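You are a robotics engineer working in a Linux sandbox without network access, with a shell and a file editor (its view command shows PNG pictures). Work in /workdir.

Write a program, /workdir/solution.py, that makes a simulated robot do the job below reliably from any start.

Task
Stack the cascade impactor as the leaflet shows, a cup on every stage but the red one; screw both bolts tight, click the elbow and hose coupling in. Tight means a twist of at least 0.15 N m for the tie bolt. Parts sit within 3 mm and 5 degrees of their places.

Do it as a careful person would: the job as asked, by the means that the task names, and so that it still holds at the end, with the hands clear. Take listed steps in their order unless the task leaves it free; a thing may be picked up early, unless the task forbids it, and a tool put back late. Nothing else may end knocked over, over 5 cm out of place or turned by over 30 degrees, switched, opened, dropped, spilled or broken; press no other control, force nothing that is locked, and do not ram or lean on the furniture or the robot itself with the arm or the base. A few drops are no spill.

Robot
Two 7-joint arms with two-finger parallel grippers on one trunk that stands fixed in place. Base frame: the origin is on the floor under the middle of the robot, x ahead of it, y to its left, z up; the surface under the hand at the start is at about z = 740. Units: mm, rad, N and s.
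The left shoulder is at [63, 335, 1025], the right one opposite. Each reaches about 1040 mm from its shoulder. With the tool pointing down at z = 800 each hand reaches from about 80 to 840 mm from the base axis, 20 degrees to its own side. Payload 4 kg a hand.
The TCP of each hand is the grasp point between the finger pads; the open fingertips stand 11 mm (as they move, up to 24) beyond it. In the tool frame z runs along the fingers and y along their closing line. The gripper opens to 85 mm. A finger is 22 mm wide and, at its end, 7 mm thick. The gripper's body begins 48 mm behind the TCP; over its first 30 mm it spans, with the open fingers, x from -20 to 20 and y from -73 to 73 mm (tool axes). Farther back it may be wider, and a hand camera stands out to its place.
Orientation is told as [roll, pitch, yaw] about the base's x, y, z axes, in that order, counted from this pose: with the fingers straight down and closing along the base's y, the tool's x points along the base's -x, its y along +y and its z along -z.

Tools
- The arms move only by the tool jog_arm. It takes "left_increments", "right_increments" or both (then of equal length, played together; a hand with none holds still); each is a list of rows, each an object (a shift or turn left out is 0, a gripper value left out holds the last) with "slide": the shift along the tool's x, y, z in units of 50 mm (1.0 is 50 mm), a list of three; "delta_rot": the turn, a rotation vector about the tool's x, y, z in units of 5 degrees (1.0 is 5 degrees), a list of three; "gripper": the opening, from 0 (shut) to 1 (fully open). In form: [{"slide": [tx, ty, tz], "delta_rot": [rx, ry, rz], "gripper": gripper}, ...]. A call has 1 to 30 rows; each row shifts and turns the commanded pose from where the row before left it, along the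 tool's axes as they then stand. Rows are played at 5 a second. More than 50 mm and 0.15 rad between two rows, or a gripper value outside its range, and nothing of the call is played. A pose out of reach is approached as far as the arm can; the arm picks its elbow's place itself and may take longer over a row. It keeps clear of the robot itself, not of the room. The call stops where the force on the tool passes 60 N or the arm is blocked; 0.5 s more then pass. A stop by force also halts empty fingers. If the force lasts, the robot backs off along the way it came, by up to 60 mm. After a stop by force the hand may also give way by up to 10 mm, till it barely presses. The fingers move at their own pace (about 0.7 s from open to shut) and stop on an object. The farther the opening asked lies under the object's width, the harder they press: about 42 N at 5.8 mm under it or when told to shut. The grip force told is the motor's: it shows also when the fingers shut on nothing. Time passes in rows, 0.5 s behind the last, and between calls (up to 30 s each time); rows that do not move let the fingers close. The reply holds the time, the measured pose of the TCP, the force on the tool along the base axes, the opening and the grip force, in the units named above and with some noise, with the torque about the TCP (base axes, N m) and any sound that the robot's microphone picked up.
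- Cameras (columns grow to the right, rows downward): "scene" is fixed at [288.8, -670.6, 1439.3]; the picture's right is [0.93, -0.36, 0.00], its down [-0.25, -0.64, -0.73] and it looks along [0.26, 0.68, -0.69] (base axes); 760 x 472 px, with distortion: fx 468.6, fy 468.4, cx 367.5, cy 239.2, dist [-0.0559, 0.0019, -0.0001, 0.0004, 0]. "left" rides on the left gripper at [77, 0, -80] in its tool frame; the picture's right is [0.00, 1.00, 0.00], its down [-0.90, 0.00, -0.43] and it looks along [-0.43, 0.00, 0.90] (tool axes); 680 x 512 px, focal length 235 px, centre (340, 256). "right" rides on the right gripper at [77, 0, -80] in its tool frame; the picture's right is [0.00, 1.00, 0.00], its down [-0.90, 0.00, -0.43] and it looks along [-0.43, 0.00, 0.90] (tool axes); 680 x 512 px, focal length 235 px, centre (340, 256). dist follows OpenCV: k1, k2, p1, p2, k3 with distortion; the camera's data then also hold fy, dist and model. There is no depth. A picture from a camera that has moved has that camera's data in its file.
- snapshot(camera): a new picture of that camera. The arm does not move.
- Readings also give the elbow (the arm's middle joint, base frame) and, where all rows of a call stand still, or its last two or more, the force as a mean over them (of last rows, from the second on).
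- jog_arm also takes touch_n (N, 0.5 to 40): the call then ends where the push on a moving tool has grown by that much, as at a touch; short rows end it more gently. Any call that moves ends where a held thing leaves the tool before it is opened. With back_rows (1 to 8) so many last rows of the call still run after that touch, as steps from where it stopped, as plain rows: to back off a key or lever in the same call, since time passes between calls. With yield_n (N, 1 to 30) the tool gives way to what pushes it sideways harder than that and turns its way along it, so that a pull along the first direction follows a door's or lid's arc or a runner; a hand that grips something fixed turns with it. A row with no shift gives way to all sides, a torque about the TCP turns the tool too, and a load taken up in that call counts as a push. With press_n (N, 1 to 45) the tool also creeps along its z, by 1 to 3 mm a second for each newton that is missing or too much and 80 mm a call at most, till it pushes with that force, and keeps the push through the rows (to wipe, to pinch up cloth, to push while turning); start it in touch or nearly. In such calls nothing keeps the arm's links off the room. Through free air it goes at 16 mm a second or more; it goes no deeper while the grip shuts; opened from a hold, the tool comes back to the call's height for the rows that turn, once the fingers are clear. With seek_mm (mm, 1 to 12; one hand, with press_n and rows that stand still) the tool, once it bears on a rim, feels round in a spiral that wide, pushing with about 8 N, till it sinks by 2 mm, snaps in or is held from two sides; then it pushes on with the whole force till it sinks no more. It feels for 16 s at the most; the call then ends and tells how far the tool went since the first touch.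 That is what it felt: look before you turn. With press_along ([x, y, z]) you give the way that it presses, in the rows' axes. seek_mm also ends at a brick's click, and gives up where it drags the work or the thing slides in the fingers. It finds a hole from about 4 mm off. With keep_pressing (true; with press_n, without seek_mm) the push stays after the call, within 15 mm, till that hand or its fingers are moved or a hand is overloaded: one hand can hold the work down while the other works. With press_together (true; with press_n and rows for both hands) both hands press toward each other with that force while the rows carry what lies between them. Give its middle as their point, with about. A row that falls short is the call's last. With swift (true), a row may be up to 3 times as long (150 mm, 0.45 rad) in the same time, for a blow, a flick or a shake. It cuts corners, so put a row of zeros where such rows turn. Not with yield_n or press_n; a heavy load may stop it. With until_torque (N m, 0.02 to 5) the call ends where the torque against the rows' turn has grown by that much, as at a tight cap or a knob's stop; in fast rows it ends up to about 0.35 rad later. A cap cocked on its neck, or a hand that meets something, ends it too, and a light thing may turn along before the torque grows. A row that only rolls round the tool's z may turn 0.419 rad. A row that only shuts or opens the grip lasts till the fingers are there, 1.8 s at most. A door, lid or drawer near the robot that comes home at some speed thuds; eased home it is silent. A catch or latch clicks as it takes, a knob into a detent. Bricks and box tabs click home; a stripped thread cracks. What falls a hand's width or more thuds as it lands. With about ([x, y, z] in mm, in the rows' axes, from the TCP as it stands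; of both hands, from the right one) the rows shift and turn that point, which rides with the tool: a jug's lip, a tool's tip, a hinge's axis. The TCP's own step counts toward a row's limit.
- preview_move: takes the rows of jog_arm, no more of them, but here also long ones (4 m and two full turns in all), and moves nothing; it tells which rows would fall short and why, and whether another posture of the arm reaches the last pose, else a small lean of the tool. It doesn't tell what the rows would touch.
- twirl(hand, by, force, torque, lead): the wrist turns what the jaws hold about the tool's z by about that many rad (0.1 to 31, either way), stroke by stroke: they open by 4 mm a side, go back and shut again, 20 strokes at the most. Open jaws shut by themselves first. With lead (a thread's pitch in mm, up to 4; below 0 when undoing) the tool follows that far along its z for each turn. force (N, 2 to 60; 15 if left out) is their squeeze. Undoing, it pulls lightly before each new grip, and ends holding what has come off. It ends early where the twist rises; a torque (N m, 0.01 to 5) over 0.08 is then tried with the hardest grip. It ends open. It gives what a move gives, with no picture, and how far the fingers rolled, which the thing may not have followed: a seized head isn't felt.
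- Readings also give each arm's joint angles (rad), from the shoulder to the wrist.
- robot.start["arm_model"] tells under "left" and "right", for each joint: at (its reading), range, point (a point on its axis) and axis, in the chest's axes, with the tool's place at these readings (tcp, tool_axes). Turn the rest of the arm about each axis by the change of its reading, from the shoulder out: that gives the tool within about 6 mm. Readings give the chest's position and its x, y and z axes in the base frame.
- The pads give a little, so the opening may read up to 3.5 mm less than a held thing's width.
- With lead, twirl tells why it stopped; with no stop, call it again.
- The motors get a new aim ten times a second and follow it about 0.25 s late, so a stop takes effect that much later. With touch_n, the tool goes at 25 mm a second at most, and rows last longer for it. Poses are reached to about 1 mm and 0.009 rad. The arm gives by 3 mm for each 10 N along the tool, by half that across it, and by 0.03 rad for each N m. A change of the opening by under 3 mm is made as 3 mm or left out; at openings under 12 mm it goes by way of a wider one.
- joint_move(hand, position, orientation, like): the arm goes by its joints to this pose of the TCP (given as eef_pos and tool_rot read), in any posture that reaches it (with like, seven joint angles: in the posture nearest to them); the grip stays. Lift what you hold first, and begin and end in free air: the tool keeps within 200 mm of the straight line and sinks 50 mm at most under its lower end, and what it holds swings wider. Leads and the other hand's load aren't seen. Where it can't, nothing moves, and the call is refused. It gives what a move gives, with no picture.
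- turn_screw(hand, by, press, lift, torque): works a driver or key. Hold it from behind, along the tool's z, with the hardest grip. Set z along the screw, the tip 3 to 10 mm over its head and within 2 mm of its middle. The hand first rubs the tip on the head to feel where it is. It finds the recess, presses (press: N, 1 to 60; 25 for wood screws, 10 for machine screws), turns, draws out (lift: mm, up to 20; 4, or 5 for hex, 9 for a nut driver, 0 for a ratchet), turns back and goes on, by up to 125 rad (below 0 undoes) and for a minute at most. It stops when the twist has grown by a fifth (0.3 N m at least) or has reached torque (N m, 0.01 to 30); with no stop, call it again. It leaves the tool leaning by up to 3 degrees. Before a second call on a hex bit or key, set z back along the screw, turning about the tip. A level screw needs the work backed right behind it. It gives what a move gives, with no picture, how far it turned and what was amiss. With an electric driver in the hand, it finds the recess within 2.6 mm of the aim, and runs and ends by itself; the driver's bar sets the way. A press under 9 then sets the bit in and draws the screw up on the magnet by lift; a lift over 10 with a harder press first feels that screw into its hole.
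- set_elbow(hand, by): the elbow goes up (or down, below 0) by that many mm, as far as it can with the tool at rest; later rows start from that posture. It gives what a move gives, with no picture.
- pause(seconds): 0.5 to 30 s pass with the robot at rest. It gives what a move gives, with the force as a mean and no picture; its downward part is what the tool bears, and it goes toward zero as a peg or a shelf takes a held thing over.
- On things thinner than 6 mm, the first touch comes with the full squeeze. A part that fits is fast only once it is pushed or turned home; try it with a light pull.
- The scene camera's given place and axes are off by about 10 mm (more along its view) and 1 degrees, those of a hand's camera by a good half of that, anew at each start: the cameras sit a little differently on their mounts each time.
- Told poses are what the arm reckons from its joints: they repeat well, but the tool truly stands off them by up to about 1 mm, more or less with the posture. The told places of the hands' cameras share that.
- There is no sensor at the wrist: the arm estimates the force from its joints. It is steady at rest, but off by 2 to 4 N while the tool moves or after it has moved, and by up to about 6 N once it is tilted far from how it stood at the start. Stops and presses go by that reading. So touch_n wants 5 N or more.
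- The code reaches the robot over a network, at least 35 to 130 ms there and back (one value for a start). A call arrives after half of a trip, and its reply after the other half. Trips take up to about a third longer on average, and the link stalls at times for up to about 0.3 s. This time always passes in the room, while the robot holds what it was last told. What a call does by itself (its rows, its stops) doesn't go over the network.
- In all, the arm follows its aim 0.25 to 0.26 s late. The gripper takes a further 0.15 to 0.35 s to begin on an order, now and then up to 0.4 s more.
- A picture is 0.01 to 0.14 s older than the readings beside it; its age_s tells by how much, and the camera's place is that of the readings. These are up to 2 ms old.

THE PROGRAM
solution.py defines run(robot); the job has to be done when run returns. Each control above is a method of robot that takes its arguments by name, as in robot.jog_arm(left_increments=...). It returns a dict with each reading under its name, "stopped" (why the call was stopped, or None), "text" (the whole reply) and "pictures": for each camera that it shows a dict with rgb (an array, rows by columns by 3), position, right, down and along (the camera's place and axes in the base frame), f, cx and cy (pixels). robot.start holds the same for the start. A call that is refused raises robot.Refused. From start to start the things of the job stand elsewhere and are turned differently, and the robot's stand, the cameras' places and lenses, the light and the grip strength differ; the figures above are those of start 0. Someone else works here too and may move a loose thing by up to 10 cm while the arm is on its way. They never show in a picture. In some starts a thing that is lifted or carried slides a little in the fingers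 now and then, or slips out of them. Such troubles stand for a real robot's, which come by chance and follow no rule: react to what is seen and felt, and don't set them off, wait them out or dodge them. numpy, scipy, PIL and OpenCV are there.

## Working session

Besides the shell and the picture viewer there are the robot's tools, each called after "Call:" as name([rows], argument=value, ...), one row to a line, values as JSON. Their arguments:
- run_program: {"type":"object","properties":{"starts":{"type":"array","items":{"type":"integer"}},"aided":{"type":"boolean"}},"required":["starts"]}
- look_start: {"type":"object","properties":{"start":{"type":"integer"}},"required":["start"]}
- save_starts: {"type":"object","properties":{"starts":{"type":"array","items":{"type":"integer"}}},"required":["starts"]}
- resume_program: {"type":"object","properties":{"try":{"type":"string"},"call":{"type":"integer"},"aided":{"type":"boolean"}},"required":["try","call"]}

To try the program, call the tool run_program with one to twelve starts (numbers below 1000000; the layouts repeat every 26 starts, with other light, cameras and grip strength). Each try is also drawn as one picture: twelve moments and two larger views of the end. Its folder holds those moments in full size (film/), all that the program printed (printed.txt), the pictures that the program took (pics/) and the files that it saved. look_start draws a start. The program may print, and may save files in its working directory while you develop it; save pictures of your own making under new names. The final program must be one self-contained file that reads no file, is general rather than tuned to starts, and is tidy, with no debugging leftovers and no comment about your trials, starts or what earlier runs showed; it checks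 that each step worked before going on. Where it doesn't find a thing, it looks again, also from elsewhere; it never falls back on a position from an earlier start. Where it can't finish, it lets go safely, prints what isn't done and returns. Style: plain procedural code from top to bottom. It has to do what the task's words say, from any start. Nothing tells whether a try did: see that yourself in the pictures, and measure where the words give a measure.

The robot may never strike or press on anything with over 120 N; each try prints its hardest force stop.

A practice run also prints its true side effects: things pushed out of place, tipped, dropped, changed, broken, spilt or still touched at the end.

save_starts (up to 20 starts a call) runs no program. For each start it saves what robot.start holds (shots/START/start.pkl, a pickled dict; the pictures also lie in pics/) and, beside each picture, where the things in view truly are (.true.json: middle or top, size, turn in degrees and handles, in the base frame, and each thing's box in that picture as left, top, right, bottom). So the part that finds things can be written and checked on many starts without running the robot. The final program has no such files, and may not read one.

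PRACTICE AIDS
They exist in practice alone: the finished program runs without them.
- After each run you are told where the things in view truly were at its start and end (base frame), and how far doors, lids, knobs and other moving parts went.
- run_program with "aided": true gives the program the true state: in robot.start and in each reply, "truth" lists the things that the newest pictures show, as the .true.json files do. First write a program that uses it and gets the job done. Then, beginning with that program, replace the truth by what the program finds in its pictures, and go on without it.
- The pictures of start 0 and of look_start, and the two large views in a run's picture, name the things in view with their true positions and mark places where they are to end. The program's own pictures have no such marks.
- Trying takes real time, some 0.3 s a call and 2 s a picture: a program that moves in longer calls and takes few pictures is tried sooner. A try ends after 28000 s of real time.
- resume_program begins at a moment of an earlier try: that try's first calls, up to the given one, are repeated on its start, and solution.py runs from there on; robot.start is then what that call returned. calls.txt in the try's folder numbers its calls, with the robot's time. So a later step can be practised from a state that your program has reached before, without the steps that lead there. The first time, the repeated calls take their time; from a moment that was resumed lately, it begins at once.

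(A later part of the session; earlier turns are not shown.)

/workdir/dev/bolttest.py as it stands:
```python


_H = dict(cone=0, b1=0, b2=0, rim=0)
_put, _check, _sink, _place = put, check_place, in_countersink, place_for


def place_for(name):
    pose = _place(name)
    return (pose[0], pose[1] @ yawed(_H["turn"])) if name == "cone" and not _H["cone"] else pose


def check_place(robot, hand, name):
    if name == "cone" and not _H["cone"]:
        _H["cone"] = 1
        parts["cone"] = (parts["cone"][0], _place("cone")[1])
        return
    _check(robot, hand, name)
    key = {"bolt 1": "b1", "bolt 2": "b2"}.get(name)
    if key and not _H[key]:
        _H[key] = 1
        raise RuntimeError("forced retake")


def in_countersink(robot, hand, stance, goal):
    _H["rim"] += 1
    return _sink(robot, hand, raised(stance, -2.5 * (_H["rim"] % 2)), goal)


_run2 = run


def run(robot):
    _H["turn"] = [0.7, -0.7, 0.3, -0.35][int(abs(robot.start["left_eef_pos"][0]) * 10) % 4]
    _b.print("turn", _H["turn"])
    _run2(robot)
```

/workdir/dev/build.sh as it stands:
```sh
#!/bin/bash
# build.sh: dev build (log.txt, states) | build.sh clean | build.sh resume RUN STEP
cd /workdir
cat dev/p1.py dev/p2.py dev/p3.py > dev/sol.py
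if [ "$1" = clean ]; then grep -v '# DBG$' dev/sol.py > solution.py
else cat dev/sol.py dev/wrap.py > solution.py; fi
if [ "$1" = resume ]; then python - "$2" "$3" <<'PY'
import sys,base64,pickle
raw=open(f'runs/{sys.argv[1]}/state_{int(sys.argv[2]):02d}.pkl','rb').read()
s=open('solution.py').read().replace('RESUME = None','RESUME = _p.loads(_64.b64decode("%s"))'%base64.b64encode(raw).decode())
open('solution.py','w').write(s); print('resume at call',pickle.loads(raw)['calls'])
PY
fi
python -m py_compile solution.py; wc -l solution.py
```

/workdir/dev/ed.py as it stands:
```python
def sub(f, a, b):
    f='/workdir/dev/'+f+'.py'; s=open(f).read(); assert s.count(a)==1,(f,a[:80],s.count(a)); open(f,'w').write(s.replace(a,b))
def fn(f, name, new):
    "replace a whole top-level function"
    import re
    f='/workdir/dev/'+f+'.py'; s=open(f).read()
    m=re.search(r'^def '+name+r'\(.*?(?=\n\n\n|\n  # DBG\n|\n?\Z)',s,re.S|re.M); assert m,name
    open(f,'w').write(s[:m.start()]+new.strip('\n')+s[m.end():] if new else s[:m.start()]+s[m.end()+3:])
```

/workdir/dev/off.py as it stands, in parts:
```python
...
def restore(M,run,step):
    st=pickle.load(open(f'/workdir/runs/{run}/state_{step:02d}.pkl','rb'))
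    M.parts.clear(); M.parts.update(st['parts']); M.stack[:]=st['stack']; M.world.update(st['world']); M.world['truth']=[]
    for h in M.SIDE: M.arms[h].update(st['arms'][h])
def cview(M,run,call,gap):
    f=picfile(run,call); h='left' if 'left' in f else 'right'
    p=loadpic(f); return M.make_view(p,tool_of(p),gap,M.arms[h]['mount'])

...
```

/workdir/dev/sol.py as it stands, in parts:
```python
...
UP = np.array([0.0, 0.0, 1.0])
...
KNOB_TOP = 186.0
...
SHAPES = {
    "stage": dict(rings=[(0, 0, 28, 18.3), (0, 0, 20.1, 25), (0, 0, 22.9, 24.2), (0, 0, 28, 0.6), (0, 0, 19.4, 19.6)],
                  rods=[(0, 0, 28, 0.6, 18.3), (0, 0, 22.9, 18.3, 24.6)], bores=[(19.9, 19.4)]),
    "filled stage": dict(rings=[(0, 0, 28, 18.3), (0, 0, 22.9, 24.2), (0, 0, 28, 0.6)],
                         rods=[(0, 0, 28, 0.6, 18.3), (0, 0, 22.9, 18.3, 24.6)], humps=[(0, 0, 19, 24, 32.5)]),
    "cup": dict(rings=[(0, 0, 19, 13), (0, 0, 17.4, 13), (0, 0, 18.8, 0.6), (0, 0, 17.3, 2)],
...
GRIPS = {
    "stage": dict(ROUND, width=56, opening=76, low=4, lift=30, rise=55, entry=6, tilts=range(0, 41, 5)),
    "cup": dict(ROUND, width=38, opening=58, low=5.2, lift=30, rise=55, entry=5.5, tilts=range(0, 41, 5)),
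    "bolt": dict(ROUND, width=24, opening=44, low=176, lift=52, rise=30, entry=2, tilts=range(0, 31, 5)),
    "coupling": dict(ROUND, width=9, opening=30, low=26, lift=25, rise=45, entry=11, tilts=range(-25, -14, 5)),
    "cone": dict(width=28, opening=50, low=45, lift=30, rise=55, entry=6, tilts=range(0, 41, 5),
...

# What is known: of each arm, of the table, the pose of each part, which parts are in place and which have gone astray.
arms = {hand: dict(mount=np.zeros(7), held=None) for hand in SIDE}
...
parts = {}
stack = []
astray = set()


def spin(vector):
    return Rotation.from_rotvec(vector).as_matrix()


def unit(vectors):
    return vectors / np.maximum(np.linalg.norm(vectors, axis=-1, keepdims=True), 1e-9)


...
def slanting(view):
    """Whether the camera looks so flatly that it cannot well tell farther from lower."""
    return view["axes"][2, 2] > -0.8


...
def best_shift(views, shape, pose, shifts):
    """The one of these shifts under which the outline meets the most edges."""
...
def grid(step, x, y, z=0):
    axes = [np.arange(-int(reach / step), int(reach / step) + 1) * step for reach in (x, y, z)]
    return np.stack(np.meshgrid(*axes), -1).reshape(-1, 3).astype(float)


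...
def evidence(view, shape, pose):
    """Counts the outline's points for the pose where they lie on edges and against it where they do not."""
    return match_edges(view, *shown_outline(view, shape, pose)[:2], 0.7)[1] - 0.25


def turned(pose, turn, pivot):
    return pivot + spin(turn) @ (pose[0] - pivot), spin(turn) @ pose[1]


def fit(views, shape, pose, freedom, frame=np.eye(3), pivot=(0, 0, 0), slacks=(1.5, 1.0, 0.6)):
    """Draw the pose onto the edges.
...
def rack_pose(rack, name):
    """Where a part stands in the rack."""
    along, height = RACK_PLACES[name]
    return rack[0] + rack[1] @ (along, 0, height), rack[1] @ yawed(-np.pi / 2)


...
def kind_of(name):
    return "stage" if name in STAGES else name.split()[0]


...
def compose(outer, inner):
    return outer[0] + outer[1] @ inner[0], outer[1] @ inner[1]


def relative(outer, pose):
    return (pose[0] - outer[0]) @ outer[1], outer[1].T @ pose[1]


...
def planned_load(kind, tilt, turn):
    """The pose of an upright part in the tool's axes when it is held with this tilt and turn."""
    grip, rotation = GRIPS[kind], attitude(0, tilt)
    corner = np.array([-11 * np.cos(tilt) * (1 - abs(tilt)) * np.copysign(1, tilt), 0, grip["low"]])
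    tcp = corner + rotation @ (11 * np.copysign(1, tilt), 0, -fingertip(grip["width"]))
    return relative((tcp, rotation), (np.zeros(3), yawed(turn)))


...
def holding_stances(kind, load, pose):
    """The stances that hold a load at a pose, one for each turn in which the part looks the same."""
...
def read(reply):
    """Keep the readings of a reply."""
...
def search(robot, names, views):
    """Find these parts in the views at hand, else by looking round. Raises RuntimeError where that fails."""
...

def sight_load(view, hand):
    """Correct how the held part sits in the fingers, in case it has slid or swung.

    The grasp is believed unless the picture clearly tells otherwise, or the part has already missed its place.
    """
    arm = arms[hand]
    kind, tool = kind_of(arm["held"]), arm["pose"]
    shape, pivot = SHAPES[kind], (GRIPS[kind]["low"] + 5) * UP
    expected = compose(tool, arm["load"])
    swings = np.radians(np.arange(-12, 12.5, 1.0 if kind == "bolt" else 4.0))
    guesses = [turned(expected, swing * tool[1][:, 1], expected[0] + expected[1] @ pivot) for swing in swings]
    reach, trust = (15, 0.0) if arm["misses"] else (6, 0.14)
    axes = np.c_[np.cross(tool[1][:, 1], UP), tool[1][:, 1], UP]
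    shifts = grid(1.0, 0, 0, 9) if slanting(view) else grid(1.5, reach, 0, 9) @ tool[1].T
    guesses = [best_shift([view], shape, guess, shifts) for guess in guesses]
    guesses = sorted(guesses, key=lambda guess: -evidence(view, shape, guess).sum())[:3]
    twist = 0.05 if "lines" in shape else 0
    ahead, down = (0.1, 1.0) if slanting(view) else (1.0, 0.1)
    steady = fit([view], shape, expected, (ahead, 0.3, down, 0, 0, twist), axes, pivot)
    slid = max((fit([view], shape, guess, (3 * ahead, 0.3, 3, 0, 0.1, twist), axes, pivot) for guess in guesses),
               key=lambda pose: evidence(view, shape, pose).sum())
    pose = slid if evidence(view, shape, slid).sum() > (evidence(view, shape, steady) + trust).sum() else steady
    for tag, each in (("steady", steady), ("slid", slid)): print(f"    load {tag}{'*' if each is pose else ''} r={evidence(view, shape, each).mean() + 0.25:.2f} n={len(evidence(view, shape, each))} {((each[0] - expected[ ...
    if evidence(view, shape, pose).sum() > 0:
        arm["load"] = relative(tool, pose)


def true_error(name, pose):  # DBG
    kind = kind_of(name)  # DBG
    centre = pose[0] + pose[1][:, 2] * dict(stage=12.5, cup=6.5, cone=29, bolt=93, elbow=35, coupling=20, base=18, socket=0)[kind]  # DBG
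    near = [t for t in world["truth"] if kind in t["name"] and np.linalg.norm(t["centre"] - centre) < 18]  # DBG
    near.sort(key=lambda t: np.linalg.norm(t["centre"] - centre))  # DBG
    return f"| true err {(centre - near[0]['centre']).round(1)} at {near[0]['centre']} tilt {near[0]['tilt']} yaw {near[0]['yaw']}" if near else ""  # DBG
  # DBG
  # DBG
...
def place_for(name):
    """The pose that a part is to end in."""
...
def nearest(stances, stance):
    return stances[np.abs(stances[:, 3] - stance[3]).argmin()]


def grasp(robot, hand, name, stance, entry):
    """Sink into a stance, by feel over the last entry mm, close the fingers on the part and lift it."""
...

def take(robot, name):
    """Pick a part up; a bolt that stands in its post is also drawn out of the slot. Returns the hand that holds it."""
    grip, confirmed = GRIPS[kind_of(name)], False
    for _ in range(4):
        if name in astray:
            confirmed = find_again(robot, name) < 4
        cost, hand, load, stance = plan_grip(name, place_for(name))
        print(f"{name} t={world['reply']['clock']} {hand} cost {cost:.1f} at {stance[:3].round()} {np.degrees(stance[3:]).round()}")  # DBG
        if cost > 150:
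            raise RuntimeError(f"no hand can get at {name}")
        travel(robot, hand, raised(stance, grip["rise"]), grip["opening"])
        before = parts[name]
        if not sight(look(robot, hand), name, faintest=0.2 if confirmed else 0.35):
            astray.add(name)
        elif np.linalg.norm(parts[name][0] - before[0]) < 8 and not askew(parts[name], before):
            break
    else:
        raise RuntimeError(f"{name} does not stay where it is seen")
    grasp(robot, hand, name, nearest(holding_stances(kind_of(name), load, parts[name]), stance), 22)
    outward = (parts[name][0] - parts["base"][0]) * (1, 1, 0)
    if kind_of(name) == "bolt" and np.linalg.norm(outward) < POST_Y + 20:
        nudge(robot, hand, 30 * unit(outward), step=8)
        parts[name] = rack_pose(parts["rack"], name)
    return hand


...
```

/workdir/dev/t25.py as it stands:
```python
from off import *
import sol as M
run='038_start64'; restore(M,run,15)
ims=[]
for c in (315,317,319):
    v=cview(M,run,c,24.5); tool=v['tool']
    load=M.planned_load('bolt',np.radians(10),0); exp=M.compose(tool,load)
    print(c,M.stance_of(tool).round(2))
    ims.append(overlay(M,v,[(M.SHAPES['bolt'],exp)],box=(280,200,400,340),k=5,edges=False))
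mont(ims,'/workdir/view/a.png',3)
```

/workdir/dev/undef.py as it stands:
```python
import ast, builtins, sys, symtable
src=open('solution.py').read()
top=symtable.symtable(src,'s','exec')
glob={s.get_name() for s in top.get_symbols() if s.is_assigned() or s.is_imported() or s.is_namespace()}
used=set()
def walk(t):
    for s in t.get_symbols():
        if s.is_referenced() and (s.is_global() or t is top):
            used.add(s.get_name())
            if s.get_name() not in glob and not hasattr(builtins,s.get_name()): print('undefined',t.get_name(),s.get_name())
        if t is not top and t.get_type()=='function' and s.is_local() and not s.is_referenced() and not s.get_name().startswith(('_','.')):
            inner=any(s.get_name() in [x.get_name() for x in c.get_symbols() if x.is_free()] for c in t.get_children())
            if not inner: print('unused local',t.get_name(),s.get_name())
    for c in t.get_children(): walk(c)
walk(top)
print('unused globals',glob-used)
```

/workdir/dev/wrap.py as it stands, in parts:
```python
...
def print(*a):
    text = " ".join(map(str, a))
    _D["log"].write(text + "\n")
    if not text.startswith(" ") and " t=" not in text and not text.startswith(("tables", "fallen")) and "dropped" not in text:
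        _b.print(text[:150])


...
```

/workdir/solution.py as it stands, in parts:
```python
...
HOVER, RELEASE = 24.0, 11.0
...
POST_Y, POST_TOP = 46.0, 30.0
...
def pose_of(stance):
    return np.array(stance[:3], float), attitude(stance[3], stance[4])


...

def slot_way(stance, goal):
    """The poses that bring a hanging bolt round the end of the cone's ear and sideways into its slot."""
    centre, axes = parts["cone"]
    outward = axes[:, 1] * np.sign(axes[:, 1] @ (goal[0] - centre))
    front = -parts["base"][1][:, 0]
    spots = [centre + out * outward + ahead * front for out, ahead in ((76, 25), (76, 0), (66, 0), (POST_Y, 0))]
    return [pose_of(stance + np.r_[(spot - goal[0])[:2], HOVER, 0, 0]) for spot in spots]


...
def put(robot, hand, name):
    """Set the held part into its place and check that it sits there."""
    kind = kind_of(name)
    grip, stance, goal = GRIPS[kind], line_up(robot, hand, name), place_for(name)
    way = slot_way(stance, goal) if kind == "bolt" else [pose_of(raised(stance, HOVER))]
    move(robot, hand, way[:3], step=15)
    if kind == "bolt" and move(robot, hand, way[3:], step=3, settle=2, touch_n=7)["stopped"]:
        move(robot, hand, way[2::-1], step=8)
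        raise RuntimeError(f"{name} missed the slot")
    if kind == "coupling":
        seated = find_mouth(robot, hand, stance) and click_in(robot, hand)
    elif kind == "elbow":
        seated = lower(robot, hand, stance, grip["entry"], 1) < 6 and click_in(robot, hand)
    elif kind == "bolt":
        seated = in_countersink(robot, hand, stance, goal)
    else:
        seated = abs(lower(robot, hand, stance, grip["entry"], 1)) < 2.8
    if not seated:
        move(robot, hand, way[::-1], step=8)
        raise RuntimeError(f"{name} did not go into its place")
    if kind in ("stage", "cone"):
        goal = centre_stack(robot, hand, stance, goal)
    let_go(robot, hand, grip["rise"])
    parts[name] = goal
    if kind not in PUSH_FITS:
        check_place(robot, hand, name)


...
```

```bash
cd /workdir; grep -n "sight bolt\|load s\|^bolt\|lost at" runs/038_start*/log.txt | cut -c1-230 | grep -B1 -A5 "bolt" | grep -v "^--" | tail -90; cd dev; python t25.py
```

```text
runs/038_start62/log.txt:348:    load slid r=0.68 n=105 [-0.   0.2 -0.1] [-0.  -0.1 -0. ] | true err [ 0.1 -0.5 -0.3] at [578.0, 25.0, 885.0] tilt 0 yaw -120.0
runs/038_start62/log.txt:355:    load steady r=0.67 n=107 [-0.1  0.1 -0. ] [0. 0. 0.] | true err [ 0.4 -0.4 -0.6] at [578.0, 25.0, 885.0] tilt 0 yaw -120.0
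runs/038_start62/log.txt:356:    load slid* r=0.67 n=107 [ 0.4  0.  -0.1] [-0.  -0.1  0. ] | true err [ 0.2 -0.5 -0.7] at [578.0, 25.0, 885.0] tilt 0 yaw -120.0
runs/038_start62/log.txt:363:    load steady* r=0.68 n=108 [-0.  0.  0.] [0. 0. 0.] | true err [ 0.2 -0.6 -0.7] at [578.0, 25.0, 885.0] tilt 0 yaw -120.0
runs/038_start62/log.txt:386:    load slid r=0.61 n=275 [-0.4 -0.1 -0. ] [0.  0.  0.1] | true err [ 0.3  0.3 -0.3] at [585.0, -33.0, 957.0] tilt 1 yaw 90.0
runs/038_start62/log.txt:397:bolt 1 t=572.5 right cost 15.2 at [ 711. -214.  947.] [27. 10.]
runs/038_start62/log.txt:399:    sight bolt 1 r=0.62 moved [0.7 0.  0. ] yaw -0.0 | true err [ 0.3 -0.2 -0.1] at [713.0, -213.0, 838.0] tilt 0 yaw -123.0
runs/038_start62/log.txt:407:    load steady* r=0.65 n=103 [-1.   0.1 -0. ] [0. 0. 0.] | true err [ 0.7  0.3 -0.1] at [579.0, 26.0, 885.0] tilt 1 yaw -120.0
runs/038_start62/log.txt:408:    load slid r=0.68 n=103 [ 0.3 -0.  -0.8] [ 0.  -0.3  0. ] | true err [-0.1 -0.1 -0.8] at [579.0, 26.0, 885.0] tilt 1 yaw -120.0
runs/038_start62/log.txt:428:    sight bolt 1 r=0.62 moved [1.  0.8 0. ] yaw 0.0 | true err [-0.2 -0.  -0.1] at [650.0, 26.0, 861.0] tilt 0 yaw -119.0
runs/038_start62/log.txt:432:bolt 1 t=613.3 left cost 11.8 at [649.  28. 970.] [-75.  10.]
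runs/038_start62/log.txt:435:    sight bolt 1 r=0.64 moved [-1.2 -1.4  0. ] yaw 0.0 | true err [-1.3 -1.5 -0.1] at [650.0, 26.0, 861.0] tilt 0 yaw -119.0
runs/038_start62/log.txt:444:    load steady* r=0.63 n=105 [-0.2 -0.2 -0. ] [0. 0. 0.] | true err [-1.  -1.  -0.2] at [580.0, 26.0, 885.0] tilt 1 yaw -75.0
runs/038_start62/log.txt:445:    load slid r=0.65 n=105 [-0.3 -0.1 -1.4] [-0.   0.3  0. ] | true err [-1.3 -0.8 -1.6] at [580.0, 26.0, 885.0] tilt 1 yaw -75.0
runs/038_start62/log.txt:456:    sight bolt 1 r=0.66 moved [ 0.1 -0.   0. ] yaw 0.0 | true err [-0.1 -0.9 -0.1] at [649.0, 26.0, 861.0] tilt 0 yaw -74.0
runs/038_start62/log.txt:459:bolt 2 t=649.0 right cost 10.3 at [ 678. -264.  947.] [12. 10.]
runs/038_start62/log.txt:462:    sight bolt 2 r=0.68 moved [-0.7  0.2  0. ] yaw -0.0 | true err [-0.4  0.  -0.1] at [680.0, -263.0, 838.0] tilt 0 yaw -123.0
runs/038_start62/log.txt:470:    load steady* r=0.68 n=104 [-0.8  0.2 -0. ] [0. 0. 0.] | true err [0.2 0.1 0.2] at [580.0, -67.0, 884.0] tilt 0 yaw -105.0
runs/038_start62/log.txt:471:    load slid r=0.69 n=104 [-0.1  0.1 -0.7] [-0.  -0.1 -0. ] | true err [-0.2 -0.1 -0.5] at [580.0, -67.0, 884.0] tilt 0 yaw -105.0
runs/038_start62/log.txt:491:    sight bolt 2 r=0.64 moved [1.7 0.6 0. ] yaw 0.0 | true err [ 0.4 -0.2 -0.1] at [650.0, -66.0, 861.0] tilt 0 yaw -105.0
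runs/038_start62/log.txt:495:bolt 2 t=693.7 right cost 11.9 at [650. -68. 970.] [75. 10.]
runs/038_start62/log.txt:497:    sight bolt 2 r=0.65 moved [-0.   0.1  0. ] yaw 0.0 | true err [ 0.4 -0.1 -0.1] at [650.0, -66.0, 861.0] tilt 0 yaw -105.0
runs/038_start62/log.txt:506:    load steady* r=0.66 n=107 [-0.2  0.6 -0. ] [0. 0. 0.] | true err [-0.6  0.1  0.3] at [580.0, -67.0, 884.0] tilt 0 yaw -150.0
runs/038_start62/log.txt:507:    load slid r=0.66 n=107 [ 0.1  0.6 -0. ] [-0.  -0.1 -0. ] | true err [-0.7  0.   0.2] at [580.0, -67.0, 884.0] tilt 0 yaw -150.0
runs/038_start62/log.txt:518:    sight bolt 2 r=0.63 moved [1.5 0.7 0. ] yaw 0.0 | true err [ 0.2 -0.1 -0.1] at [650.0, -66.0, 861.0] tilt 0 yaw -150.0
runs/038_start62/log.txt:524:    sight bolt 1 r=0.64 moved [-0.4 -0.1  0. ] yaw 0.0 | true err [-0.4 -1.  -0.1] at [649.0, 26.0, 861.0] tilt 0 yaw -74.0
runs/038_start62/log.txt:540:    sight bolt 2 r=0.63 moved [-0.8 -0.1  0. ] yaw 0.0 | true err [-0.5 -0.2 -0.1] at [650.0, -66.0, 861.0] tilt 0 yaw -150.0
runs/038_start62/log.txt:563:    load steady* r=0.61 n=136 [-0.4  0.1 -0. ] [ 0.   0.  -0.4] 
runs/038_start62/log.txt:564:    load slid r=0.65 n=136 [-1.1  0.   0.1] [ 0.   0.7 -0.2] 
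runs/038_start62/log.txt:587:    load steady* r=0.67 n=62 [ 0.  -0.1  0.9] [0. 0. 0.] 
runs/038_start62/log.txt:588:    load slid r=0.72 n=62 [ 0.9 -0.2  0.9] [ 0.  -1.6 -0. ] 
runs/038_start63/log.txt:50:    load steady r=0.24 n=301 [ 0.3 -0.2  0. ] [0. 0. 0.] | true err [-0.   1.3 -0.1] at [634.0, -9.0, 807.0] tilt 0 yaw 25.0
runs/038_start63/log.txt:345:    load slid r=0.53 n=233 [ 0.3 -0.1  1. ] [ 0.  -0.8 -0.6] | true err [0.8 0.2 1.3] at [619.0, -15.0, 956.0] tilt 0 yaw -111.0
runs/038_start63/log.txt:354:bolt 1 t=549.9 right cost 12.3 at [ 640. -198.  946.] [49. 10.]
runs/038_start63/log.txt:357:    sight bolt 1 r=0.53 moved [-0.4  1.2  0. ] yaw -0.0 | true err [ 0.6  1.3 -0.3] at [641.0, -196.0, 838.0] tilt 0 yaw -86.0
runs/038_start63/log.txt:365:    load steady* r=0.68 n=106 [ 0.8 -0.  -0. ] [0. 0. 0.] | true err [1.  0.6 0.3] at [579.0, -25.0, 884.0] tilt 0 yaw -105.0
runs/038_start63/log.txt:366:    load slid r=0.70 n=108 [ 1.9 -0.1 -1.1] [ 0.  -0.2  0. ] | true err [ 0.2  0.2 -0.8] at [579.0, -25.0, 884.0] tilt 0 yaw -105.0
runs/038_start63/log.txt:373:    load steady r=0.68 n=106 [ 0.1 -0.  -0. ] [0. 0. 0.] | true err [0.9 0.5 0.2] at [579.0, -25.0, 884.0] tilt 0 yaw -105.0
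runs/038_start63/log.txt:374:    load slid* r=0.70 n=107 [ 1.2 -0.  -1. ] [ 0.  -0.2  0. ] | true err [ 0.2  0.2 -0.8] at [579.0, -25.0, 884.0] tilt 0 yaw -105.0
runs/038_start63/log.txt:381:    load steady r=0.69 n=106 [-0.3  0.  -0. ] [0. 0. 0.] | true err [ 0.3  0.1 -0.8] at [581.0, -24.0, 885.0] tilt 0 yaw -105.0
runs/038_start63/log.txt:404:    load slid r=0.59 n=247 [-0.4 -0.1 -0.1] [-0.   0.4  0. ] | true err [ 0.2  0.4 -0.8] at [595.0, -103.0, 957.0] tilt 0 yaw -90.0
runs/038_start63/log.txt:415:bolt 1 t=616.8 right cost 12.4 at [ 640. -196.  946.] [49. 10.]
runs/038_start63/log.txt:417:    sight bolt 1 r=0.55 moved [-1.5  2.   0. ] yaw -0.0 | true err [ 0.1  2.3 -0.3] at [640.0, -195.0, 838.0] tilt 1 yaw -86.0
runs/038_start63/log.txt:425:    load steady r=0.33 n=107 [ 0.3 -0.  -0. ] [0. 0. 0.] | true err [-0.   1.9 -0.3] at [580.0, -26.0, 885.0] tilt 1 yaw -105.0
runs/038_start63/log.txt:426:    load slid* r=0.52 n=86 [29.8 -0.2  3.6] [-0.  -9.7  0. ] | true err [-12.1  -4.8   1.9] at [580.0, -26.0, 885.0] tilt 1 yaw -105.0
runs/038_start63/log.txt:432:    load steady* r=0.45 n=85 [0.6 0.7 0. ] [0. 0. 0.] | true err [-11.2   7.6  -0.4] at [591.0, -33.0, 885.0] tilt 10 yaw -165.0
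runs/038_start63/log.txt:433:    load slid r=0.46 n=82 [ 7.2  0.6 -0. ] [ 0.  -2.1 -0. ] | true err [-13.9   9.2  -0.5] at [591.0, -33.0, 885.0] tilt 10 yaw -165.0
runs/038_start63/log.txt:451:bolt 1 did not go into its place; trying again
runs/038_start63/log.txt:454:    load steady r=0.48 n=84 [ 0.6  0.2 -0. ] [0. 0. 0.] | true err [-6.2  3.8  0.8] at [586.0, -28.0, 883.0] tilt 5 yaw -165.0
runs/038_start63/log.txt:455:    load slid* r=0.61 n=60 [29.8  0.1  6.7] [-0.  -9.8  0. ] 
runs/038_start63/log.txt:461:    load steady r=0.60 n=61 [ 0.2  0.  -0. ] [0. 0. 0.] 
runs/038_start63/log.txt:462:    load slid* r=0.61 n=61 [ 0.1  0.  -0.9] [-0.   0.1 -0. ] 
runs/038_start63/log.txt:482:    sight bolt 1 r=0.85 moved [-0.4  0.2  0. ] yaw -0.0 | true err [ 0.2 -0.6 -0.3] at [650.0, -24.0, 861.0] tilt 0 yaw -165.0
runs/038_start63/log.txt:486:bolt 1 t=687.6 left cost 13.4 at [649. -22. 970.] [-60.  15.]
runs/038_start63/log.txt:489:    sight bolt 1 r=0.59 moved [ 0.4 -0.   0. ] yaw -0.0 | true err [ 0.7 -0.6 -0.3] at [650.0, -24.0, 861.0] tilt 0 yaw -165.0
runs/038_start63/log.txt:498:    load steady* r=0.58 n=96 [-0.1  0.1 -0. ] [0. 0. 0.] | true err [-0.1  0.4 -0.1] at [581.0, -25.0, 884.0] tilt 1 yaw -135.0
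runs/038_start63/log.txt:499:    load slid r=0.62 n=101 [-0.5  0.1 -2.2] [-0.   0.5 -0. ] | true err [-0.3  0.5 -2.3] at [581.0, -25.0, 884.0] tilt 1 yaw -135.0
runs/038_start63/log.txt:519:    sight bolt 1 r=0.65 moved [0.1 0.5 0. ] yaw -0.0 | true err [ 0.8 -0.2 -0.3] at [650.0, -24.0, 861.0] tilt 0 yaw -136.0
runs/038_start63/log.txt:522:bolt 2 t=729.1 right cost 9.4 at [ 643. -256.  946.] [ 4. 10.]
runs/038_start63/log.txt:525:    sight bolt 2 r=0.67 moved [-0.8 -0.   0. ] yaw -0.0 | true err [-0.1  0.3 -0.3] at [645.0, -256.0, 838.0] tilt 0 yaw -86.0
runs/038_start63/log.txt:533:    load steady* r=0.65 n=106 [-0.7 -0.1 -0. ] [0. 0. 0.] | true err [ 0.5  1.  -0.2] at [581.0, -117.0, 886.0] tilt 0 yaw -60.0
runs/038_start63/log.txt:534:    load slid r=0.67 n=107 [ 0.1 -0.1 -1.7] [ 0.  0. -0.] | true err [-0.2  0.6 -1.9] at [581.0, -117.0, 886.0] tilt 0 yaw -60.0
runs/038_start63/log.txt:546:    sight bolt 2 r=0.60 moved [1.3 1.1 0. ] yaw -0.0 | true err [ 0.6  0.4 -0.3] at [651.0, -116.0, 861.0] tilt 0 yaw -60.0
runs/038_start63/log.txt:549:bolt 2 t=761.5 right cost 10.9 at [ 652. -118.  969.] [90. 10.]
runs/038_start63/log.txt:551:    sight bolt 2 r=0.51 moved [-0.6  1.6  0. ] yaw -0.0 | true err [-0.1  1.9 -0.3] at [651.0, -116.0, 861.0] tilt 0 yaw -60.0
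runs/038_start63/log.txt:560:    load steady* r=0.63 n=110 [ 1.2 -0.1 -0. ] [0. 0. 0.] | true err [0.7 0.8 0.4] at [579.0, -118.0, 884.0] tilt 0 yaw -120.0
runs/038_start63/log.txt:561:    load slid r=0.64 n=111 [ 1.9 -0.1 -1. ] [-0. -0.  0.] | true err [ 0.2  0.5 -0.6] at [579.0, -118.0, 884.0] tilt 0 yaw -120.0
runs/038_start63/log.txt:581:    sight bolt 2 r=0.60 moved [0.2 0.7 0. ] yaw -0.0 | true err [ 0.5  1.  -0.3] at [650.0, -117.0, 861.0] tilt 0 yaw -120.0
runs/038_start63/log.txt:586:    sight bolt 1 r=0.59 moved [0.2 0.  0. ] yaw -0.0 | true err [-0.   0.8 -0.3] at [651.0, -25.0, 861.0] tilt 0 yaw -136.0
runs/038_start63/log.txt:601:    sight bolt 2 r=0.67 moved [ 0.1 -0.3  0. ] yaw -0.0 | true err [ 0.6  0.7 -0.3] at [650.0, -117.0, 861.0] tilt 0 yaw -120.0
runs/038_start63/log.txt:624:    load steady* r=0.56 n=141 [-0.1  0.   0. ] [-0.   0.  -0.5] 
runs/038_start63/log.txt:625:    load slid r=0.59 n=141 [-1.5 -0.1  0.9] [-0.   0.8 -0.2] 
runs/038_start63/log.txt:648:    load steady* r=0.32 n=59 [0.  0.5 0.7] [0. 0. 0.] 
runs/038_start63/log.txt:649:    load slid r=0.32 n=59 [0.1 0.6 0.8] [ 0.  -0.2 -0. ] 
runs/038_start64/log.txt:49:    load steady* r=0.45 n=304 [ 0.6  0.5 -0.1] [0. 0. 0.] | true err [-0.8  0.1  0.3] at [619.0, -14.0, 807.0] tilt 0 yaw -91.0
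runs/038_start64/log.txt:379:    load slid r=0.66 n=252 [ 0.1  0.1 -0.3] [ 0.  -0.1 -0.1] | true err [-0.6  0.5 -0.4] at [601.0, -29.0, 956.0] tilt 0 yaw 50.0
runs/038_start64/log.txt:388:bolt 1 t=609.9 right cost 12.4 at [ 699. -229.  947.] [55. 10.]
runs/038_start64/log.txt:391:    sight bolt 1 r=0.55 moved [ 0.  -0.2  0. ] yaw -0.0 | true err [ 0.4 -0.4 -0. ] at [700.0, -227.0, 838.0] tilt 0 yaw -80.0
runs/038_start64/log.txt:397:    lost at [ 0. -2. 42.] 14.3
runs/038_start64/log.txt:398:bolt 1 slipped out of the fingers; trying again
runs/038_start64/log.txt:400:bolt 1 t=628.5 right cost 12.4 at [ 699. -229.  947.] [55. 10.]
runs/038_start64/log.txt:402:    sight bolt 1 r=0.53 moved [ 4.2 -2.1  0. ] yaw -0.0 | true err [ 2.5 -1.5 -0. ] at [702.0, -228.0, 838.0] tilt 2 yaw -76.0
runs/038_start64/log.txt:410:    load steady r=0.37 n=107 [-0.1  0.2 -0. ] [0. 0. 0.] | true err [ 2.1 -2.4 -0.3] at [578.0, -21.0, 885.0] tilt 2 yaw -101.0
runs/038_start64/log.txt:411:    load slid* r=0.57 n=86 [26.7  0.1  3.9] [-0.  -8.9  0. ] | true err [-8.6 -8.5  2.5] at [578.0, -21.0, 885.0] tilt 2 yaw -101.0
runs/038_start64/log.txt:418:    load steady r=0.53 n=82 [-0.5 -0.7 -0. ] [0. 0. 0.] | true err [-10.9   3.9   0.9] at [592.0, -28.0, 884.0] tilt 9 yaw -160.0
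runs/038_start64/log.txt:419:    load slid* r=0.51 n=86 [ 2.4 -0.6 -0.5] [-0.  -0.9 -0. ] | true err [-12.2   4.5   0.4] at [592.0, -28.0, 884.0] tilt 9 yaw -160.0
runs/038_start64/log.txt:426:    load steady r=0.54 n=85 [ 0.2 -0.1  0. ] [0. 0. 0.] | true err [-12.4   4.6   0.2] at [592.0, -28.0, 885.0] tilt 10 yaw -161.0
runs/038_start64/log.txt:571:    load slid r=0.66 n=246 [-0.1  0.7  0.1] [-0.   0.3  0.1] | true err [ 0.3 -0.8 -0.7] at [594.0, -103.0, 956.0] tilt 0 yaw 90.0
runs/038_start64/log.txt:582:bolt 1 t=816.7 right cost 13.1 at [ 703. -231.  947.] [55. 10.]
runs/038_start64/log.txt:584:    sight bolt 1 r=0.14 moved [ 4.7 -5.3  0. ] yaw -0.0 
315 [578.32 -24.97 994.23   0.52   0.18]
317 [574.98 -20.8  991.9   -0.53   0.34]
319 [573.87 -20.46 992.42  -0.53   0.34]
```

View /workdir/view/a.png

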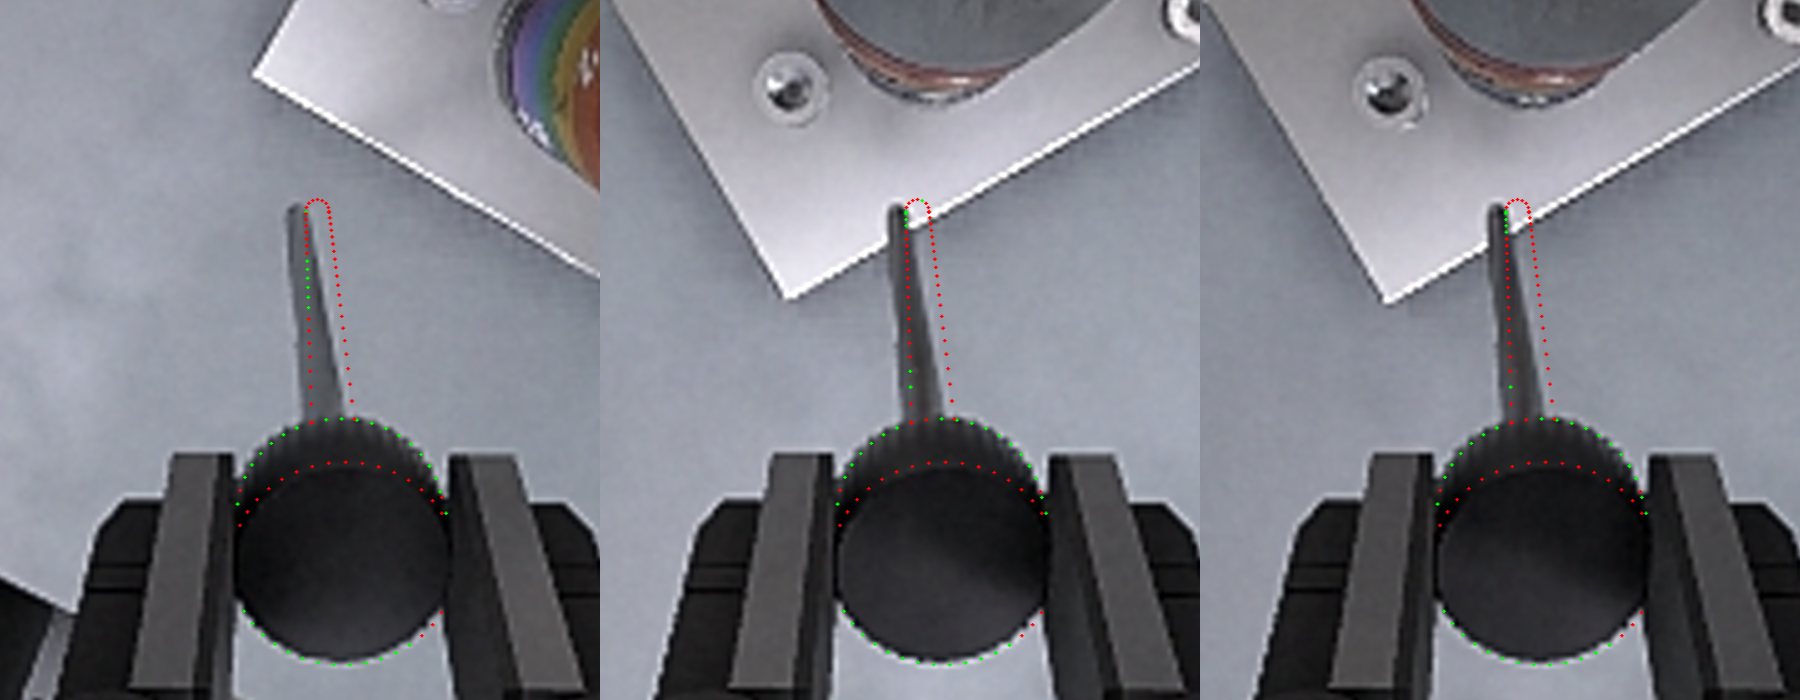

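```bash
cd /workdir/dev; python - <<'EOF'
from ed import *
fn('p3','sight_load','''
def sight_load(view, hand):
    """Correct how the held part sits in the fingers, in case it has slid or swung, or a bolt hangs to one side.

    The grasp is believed unless the picture clearly tells otherwise, or the part has already missed its place.
    """
    arm = arms[hand]
    kind, tool = kind_of(arm["held"]), arm["pose"]
    shape, pivot = SHAPES[kind], (GRIPS[kind]["low"] + 5) * UP
    axes = np.c_[np.cross(tool[1][:, 1], UP), tool[1][:, 1], UP]
    expected = compose(tool, arm["load"])
    pinch = expected[0] + expected[1] @ pivot
    if kind == "bolt":
        expected = max((turned(expected, lean * axes[:, 0], pinch) for lean in np.radians(np.arange(-4, 4.1, 0.4))),
                       key=lambda pose: evidence(view, shape, pose).sum())
    swings = np.radians(np.arange(-12, 12.5, 1.0 if kind == "bolt" else 4.0))
    guesses = [turned(expected, swing * axes[:, 1], pinch) for swing in swings]
    reach, trust = (15, 0.0) if arm["misses"] else (6, 0.14)
    shifts = grid(1.0, 0, 0, 9) if slanting(view) else grid(1.5, reach, 0, 9) @ tool[1].T
    guesses = [best_shift([view], shape, guess, shifts) for guess in guesses]
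    guesses = sorted(guesses, key=lambda guess: -evidence(view, shape, guess).sum())[:3]
    skew, twist = 0.005 * (kind == "bolt"), 0.05 * ("lines" in shape)
    ahead, down = (0.1, 1.0) if slanting(view) else (1.0, 0.1)
    steady = fit([view], shape, expected, (ahead, 0.3, down, skew, 0, twist), axes, pivot)
    slid = max((fit([view], shape, guess, (3 * ahead, 0.3, 3, skew, 0.1, twist), axes, pivot) for guess in guesses),
               key=lambda pose: evidence(view, shape, pose).sum())
    pose = slid if evidence(view, shape, slid).sum() > (evidence(view, shape, steady) + trust).sum() else steady
    expected = compose(tool, arm["load"])  # DBG
    for tag, each in (("steady", steady), ("slid", slid)): print(f"    load {tag}{'*' if each is pose else ''} r={evidence(view, shape, each).mean() + 0.25:.2f} n={len(evidence(view, shape, each))} {((each[0] - expected[0]) @ axes).round(1)} {np.degrees(Rotation.from_matrix(each[1] @ expected[1].T).as_rotvec() @ axes).round(1)}", true_error(arm["held"], each))  # DBG
    if evidence(view, shape, pose).sum() > 0:
        arm["load"] = relative(tool, pose)
''')
sub('p3','''def take(robot, name):''','''def lean_in_hole(name):
    """A bolt that has been handled may lean in its hole. Keep its tip there, so that the grasp rights it."""
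    knob = parts[name][0] + (KNOB_TOP - 6) * parts[name][1][:, 2]
    for tip, rotation in (place_for(name), rack_pose(parts["rack"], name)):
        if np.linalg.norm((knob - tip)[:2]) < 9:
            parts[name] = (tip, spin(np.cross(UP, unit(knob - tip))) @ rotation)


def take(robot, name):''')
sub('p3','''    grasp(robot, hand, name, nearest(holding_stances(kind_of(name), load, parts[name]), stance), 22)
''','''    if kind_of(name) == "bolt" and name in handled:
        lean_in_hole(name)
    handled.add(name)
    grasp(robot, hand, name, nearest(holding_stances(kind_of(name), load, parts[name]), stance), 22)
''')
sub('p1','''# What is known: of each arm, of the table, the pose of each part, which parts are in place and which have gone astray.''','''# What is known: of each arm, of the table, the pose of each part, and which parts are in place, handled or astray.''')
sub('p1','''stack = []
astray''','''stack = []
handled = set()
astray''')
EOF
cat wrap.py | head -70; ./build.sh
cat > t26.py <<'EOF'
from off import *
import sol as M, re
for run in sorted(os.path.basename(r) for r in glob.glob('/workdir/runs/038_*')):
    L=open(f'/workdir/runs/{run}/log.txt').read().split('\n'); restore(M,run,15)
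    name=None
    for i,l in enumerate(L):
        m=re.match(r'(\S+( \d)?) t=.* at \[.*\] \[\s*(\S+)\s+(\S+)\]',l)
        if m: name=m.group(1); tilt=float(m.group(4))
        m=re.search(r'\[(\d+)\] pic (\w+)',l)
        if m and name and name.startswith('bolt') and 'load steady' in L[i+1]:
            h=m.group(2); v=cview(M,run,int(m.group(1)),24.2)
            M.arms[h].update(held=name,pose=v['tool'],misses=0,load=M.planned_load('bolt',np.radians(tilt),0))
            print(run,m.group(1),L[i+1][-60:]); M.sight_load(v,h)
EOF
python t26.py
```

```text
# ---- development wrapper
import builtins as _b, pickle as _p, base64 as _64, time as _t, traceback as _tb
RESUME = None
ONLY = None
_run, _install, _tighten, _ready, _next_cup = run, install, tighten, get_ready, next_cup
_D = dict(calls=0, step=0, log=None)


def print(*a):
    text = " ".join(map(str, a))
    _D["log"].write(text + "\n")
    if not text.startswith(" ") and " t=" not in text and not text.startswith(("tables", "fallen")) and "dropped" not in text:
        _b.print(text[:150])


class _Proxy:
    def __init__(self, robot):
        self.r, self.start, self.Refused = robot, robot.start, robot.Refused

    def __getattr__(self, name):
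        def call(**k):
            _D["calls"] += 1
            reply = getattr(self.r, name)(**k)
            heard = [l for l in reply["text"].split("\n") if "heard" in l]
            if name == "snapshot": print(f"    [{_D['calls']}] pic {k['camera']} gap {reply[k['camera'] + '_finger_gap'] if k['camera'] != 'scene' and k['camera'] + '_finger_gap' in reply else ''}")
            if heard or reply["stopped"]: print(f"    [{_D['calls']}] {name} {(reply['stopped'] or '')[:160]} {heard or ''}")
            if name == "jog_arm" and max(reply["left_elbow"][1], -reply["right_elbow"][1]) > 490: print("    elbow out", reply["left_elbow"], reply["right_elbow"])
            return reply
        return call


def _step(f):
    def g(robot, name):
        _D["step"] += 1
        if RESUME and _D["step"] < RESUME["step"]:
            return
        if ONLY and name not in ONLY:
            if f is _install:
                parts[f"{kind_of(name)} ghost {name}"] = parts[name]
                parts[name] = place_for(name); stack.append(name)
            return
        state = dict(arms=arms, world={k: v for k, v in world.items() if k not in ("reply", "truth", "found")}, parts=parts, stack=stack, astray=astray, step=_D["step"], calls=_D["calls"])
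        _p.dump(state, open(f"state_{_D['step']:02d}.pkl", "wb"))
        print(f" == step {_D['step']} {name} call {_D['calls']} real {_t.time() - _D['t0']:.0f} cpu {_t.process_time():.0f}")
        f(robot, name)
    return g


install, tighten = _step(_install), _step(_tighten)


def next_cup():
    return "cup" if RESUME and _D["step"] + 1 < RESUME["step"] else _next_cup()


def get_ready(robot):
    if not RESUME:
        return _ready(robot)
    for hand in arms:
        arms[hand].update(RESUME["arms"][hand])
    astray.update(RESUME.get("astray", [RESUME["name"]] if "name" in RESUME else []))
    world.update(RESUME["world"]); parts.update(RESUME["parts"]); stack.extend(RESUME["stack"]); _D["calls"] = RESUME["calls"]
    world["reply"] = robot.start


def run(robot):
    np.set_printoptions(suppress=True, legacy="1.25", linewidth=200)
    _D.update(log=open("log.txt", "w", buffering=1), t0=_t.time())
1695 solution.py
038_start204 298 e err [0.1 0.6 0.4] at [581.0, 75.0, 884.0] tilt 0 yaw -15.0
    load steady* r=0.64 n=89 [-0.4  1.7 -0. ] [0.5 0.  0. ] 
    load slid r=0.70 n=94 [ 0.2  1.7 -2.7] [ 0.5  0.1 -0. ] 
038_start204 300 rr [-0.4  0.   0.3] at [581.0, 76.0, 885.0] tilt 0 yaw -15.0
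    load steady* r=0.63 n=91 [-0.4  2.  -0. ] [ 0.6  0.  -0. ] 
    load slid r=0.69 n=94 [ 0.3  2.  -2.7] [ 0.6  0.1 -0. ] 
038_start204 302 rr [-0.9 -0.8 -4.2] at [581.0, 76.0, 889.0] tilt 1 yaw -15.0
    load steady* r=0.63 n=91 [-0.4  1.9  0. ] [ 0.6  0.  -0. ] 
    load slid r=0.69 n=94 [ 0.3  1.9 -2.7] [0.6 0.1 0. ] 
038_start204 334 err [-0.4 -1.3  0.2] at [581.0, 78.0, 885.0] tilt 1 yaw 30.0
    load steady* r=0.68 n=91 [-0.4 -2.1  0. ] [-0.7  0.  -0. ] 
    load slid r=0.75 n=94 [-1.2 -2.1 -2.7] [-0.7  0.6  0. ] 
038_start204 356 err [ 0.5 -1.   0.3] at [580.0, 77.0, 885.0] tilt 1 yaw 74.0
    load steady* r=0.67 n=109 [ 0.7 -2.3 -0. ] [-0.7  0.   0. ] 
    load slid r=0.73 n=117 [ 2.9 -2.2 -4.3] [-0.7  0.1  0. ] 
038_start204 373 r [ 0.  -0.2 -0.3] at [581.0, -16.0, 885.0] tilt 0 yaw -60.0
    load steady* r=0.69 n=100 [-0.8  1.  -0. ] [ 0.2 -0.  -0. ] 
    load slid r=0.71 n=105 [-0.7  1.  -2.4] [ 0.2  0.3 -0. ] 
038_start204 395 r [-0.8  0.5 -0.1] at [581.0, -17.0, 885.0] tilt 1 yaw -96.0
    load steady* r=0.65 n=99 [ 0.9  0.7 -0. ] [ 0.2 -0.   0. ] 
    load slid r=0.70 n=107 [-1.3  0.8 -2.6] [ 0.2  1.1 -0. ] 
038_start62 255 r [ 0.3 -0.4 -0.3] at [578.0, 25.0, 885.0] tilt 0 yaw -120.0
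    load steady* r=0.68 n=103 [-0.8 -0.2 -0. ] [-0.1  0.   0. ] 
    load slid r=0.71 n=104 [ 0.3 -0.3 -1.4] [-0.1 -0.1 -0. ] 
038_start62 257 r [ 0.4 -0.4 -0.6] at [578.0, 25.0, 885.0] tilt 0 yaw -120.0
    load steady* r=0.67 n=103 [-0.8 -0.3 -0. ] [-0.1 -0.  -0. ] 
    load slid r=0.71 n=104 [ 0.3 -0.3 -1.2] [-0.1 -0.1  0. ] 
038_start62 259 r [ 0.2 -0.6 -0.7] at [578.0, 25.0, 885.0] tilt 0 yaw -120.0
    load steady* r=0.68 n=103 [-0.8 -0.2 -0. ] [-0.1  0.  -0. ] 
    load slid r=0.71 n=104 [ 0.2 -0.3 -1.2] [-0.1 -0.1  0. ] 
038_start62 287 r [ 0.7  0.3 -0.1] at [579.0, 26.0, 885.0] tilt 1 yaw -120.0
    load steady* r=0.68 n=103 [-0.1 -0.2 -0. ] [-0.1 -0.  -0. ] 
    load slid r=0.73 n=104 [ 1.7 -0.3 -0.6] [-0.2 -0.5  0. ] 
038_start62 311 rr [-1.  -1.  -0.2] at [580.0, 26.0, 885.0] tilt 1 yaw -75.0
    load steady* r=0.67 n=103 [ 0.  -0.5  0. ] [-0.2 -0.  -0. ] 
    load slid r=0.72 n=100 [-2.2 -0.5  0.7] [-0.2  0.6 -0. ] 
038_start62 328 err [0.2 0.1 0.2] at [580.0, -67.0, 884.0] tilt 0 yaw -105.0
    load steady* r=0.72 n=103 [-0.3 -0.1 -0. ] [-0.1 -0.   0. ] 
    load slid r=0.72 n=103 [ 0.2 -0.2 -0.4] [-0.1 -0.1 -0. ] 
038_start62 350  [-0.6  0.1  0.3] at [580.0, -67.0, 884.0] tilt 0 yaw -150.0
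    load steady* r=0.74 n=102 [-0.1  1.4 -0. ] [ 0.4 -0.   0. ] 
    load slid r=0.75 n=103 [ 0.2  1.4 -1.1] [ 0.4  0.1 -0. ] 
038_start63 267 err [1.  0.6 0.3] at [579.0, -25.0, 884.0] tilt 0 yaw -105.0
    load steady* r=0.66 n=106 [ 0.2  1.8 -0. ] [ 0.4 -0.   0. ] 
    load slid r=0.70 n=109 [ 1.3  1.8 -1.8] [ 0.4 -0.   0. ] 
038_start63 269 err [0.9 0.5 0.2] at [579.0, -25.0, 884.0] tilt 0 yaw -105.0
    load steady* r=0.66 n=106 [ 0.3  1.8 -0. ] [ 0.4  0.  -0. ] 
    load slid r=0.70 n=109 [ 1.3  1.8 -1.9] [ 0.4 -0.   0. ] 
038_start63 271  [ 0.3  0.1 -0.8] at [581.0, -24.0, 885.0] tilt 0 yaw -105.0
    load steady* r=0.65 n=106 [ 0.3  1.9 -0. ] [ 0.5 -0.   0. ] 
    load slid r=0.70 n=110 [ 1.6  1.8 -2. ] [ 0.4 -0.1  0. ] 
038_start63 299  [-0.   1.9 -0.3] at [580.0, -26.0, 885.0] tilt 1 yaw -105.0
    load steady* r=0.60 n=105 [-0.4  5.   0. ] [1.5 0.  0. ] 
    load slid r=0.69 n=107 [ 1.5  4.9 -2.5] [ 1.4 -0.2  0. ] 
038_start63 301 1.2   7.6  -0.4] at [591.0, -33.0, 885.0] tilt 10 yaw -165.0
    load steady* r=0.49 n=105 [-0.4  5.   0. ] [ 1.5 -0.   0. ] 
    load slid r=0.62 n=106 [ 2.4  4.6 -3.1] [ 1.3 -0.6  0. ] 
038_start63 312  [-6.2  3.8  0.8] at [586.0, -28.0, 883.0] tilt 5 yaw -165.0
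    load steady* r=0.35 n=105 [0.1 6.1 0.1] [ 1.9 -0.   0. ] 
    load slid r=0.47 n=104 [ 8.2  5.1 -4. ] [ 1.5 -2.3  0.1] 
038_start63 314     load steady r=0.60 n=61 [ 0.2  0.  -0. ] [0. 0. 0.] 
    load steady r=0.31 n=104 [-0.   6.2  0. ] [ 2. -0.  0.] 
    load slid* r=0.46 n=106 [ 7.2  5.  -6.8] [ 1.6 -2.1  0.1] 
038_start63 338  [-0.1  0.4 -0.1] at [581.0, -25.0, 884.0] tilt 1 yaw -135.0
    load steady* r=0.57 n=98 [-0.2 -0.4 -0. ] [-0.1 -0.  -0. ] 
    load slid r=0.65 n=104 [-1.4 -0.4 -2.7] [-0.1  0.8 -0. ] 
038_start63 359  [ 0.5  1.  -0.2] at [581.0, -117.0, 886.0] tilt 0 yaw -60.0
    load steady* r=0.59 n=104 [-1.   2.1 -0. ] [ 0.6  0.  -0. ] 
    load slid r=0.68 n=108 [ 0.5  2.  -2.5] [ 0.5 -0.2  0. ] 
038_start63 375 rr [0.7 0.8 0.4] at [579.0, -118.0, 884.0] tilt 0 yaw -120.0
    load steady* r=0.68 n=106 [ 0.8  2.4 -0. ] [ 0.6 -0.   0. ] 
    load slid r=0.70 n=109 [ 1.4  2.3 -1.6] [0.6 0.1 0. ] 
038_start64 315  [ 2.1 -2.4 -0.3] at [578.0, -21.0, 885.0] tilt 2 yaw -101.0
    load steady* r=0.68 n=105 [-0.3 -5.4  0.1] [-1.7  0.   0. ] 
    load slid r=0.74 n=105 [ 1.7 -5.2 -0.7] [-1.6 -0.5 -0. ] 
038_start64 317 10.9   3.9   0.9] at [592.0, -28.0, 884.0] tilt 9 yaw -160.0
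    load steady* r=0.63 n=105 [-0.3 -5.5  0.1] [-1.7  0.  -0. ] 
    load slid r=0.69 n=106 [ 2.  -5.2 -1.3] [-1.6 -0.6 -0. ] 
038_start64 319 2.4   4.6   0.2] at [592.0, -28.0, 885.0] tilt 10 yaw -161.0
    load steady* r=0.64 n=106 [-0.3 -5.7  0.1] [-1.8 -0.  -0. ] 
    load slid r=0.70 n=106 [ 1.9 -5.4 -1. ] [-1.7 -0.6 -0. ] 
```

```bash
cd /workdir/dev; python - <<'EOF'
from ed import *
fn('p3','slot_way','''
def slot_way(stance, load, goal):
    """The poses that bring a hanging bolt round the end of the cone's ear and sideways into its slot."""
    centre, axes = parts["cone"]
    tip, rotation = compose(pose_of(stance), load)
    shank = tip + (centre[2] + 22 - HOVER - tip[2]) * rotation[:, 2]
    outward = axes[:, 1] * np.sign(axes[:, 1] @ (goal[0] - centre))
    front = -parts["base"][1][:, 0]
    spots = [centre + out * outward + ahead * front for out, ahead in ((76, 25), (76, 0), (66, 0), (POST_Y, 0))]
    return [pose_of(stance + np.r_[(spot - shank)[:2], HOVER, 0, 0]) for spot in spots]
''')
sub('p3','slot_way(stance, goal) if kind','slot_way(stance, arms[hand]["load"], goal) if kind')
EOF
./build.sh; cat bolttest.py >> ../solution.py; python undef.py | tail -5
```

```text
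1697 solution.py
Traceback (most recent call last):
  File "/workdir/dev/undef.py", line 2, in <module>
    src=open('solution.py').read()
        ~~~~^^^^^^^^^^^^^^^
FileNotFoundError: [Errno 2] No such file or directory: 'solution.py'
```

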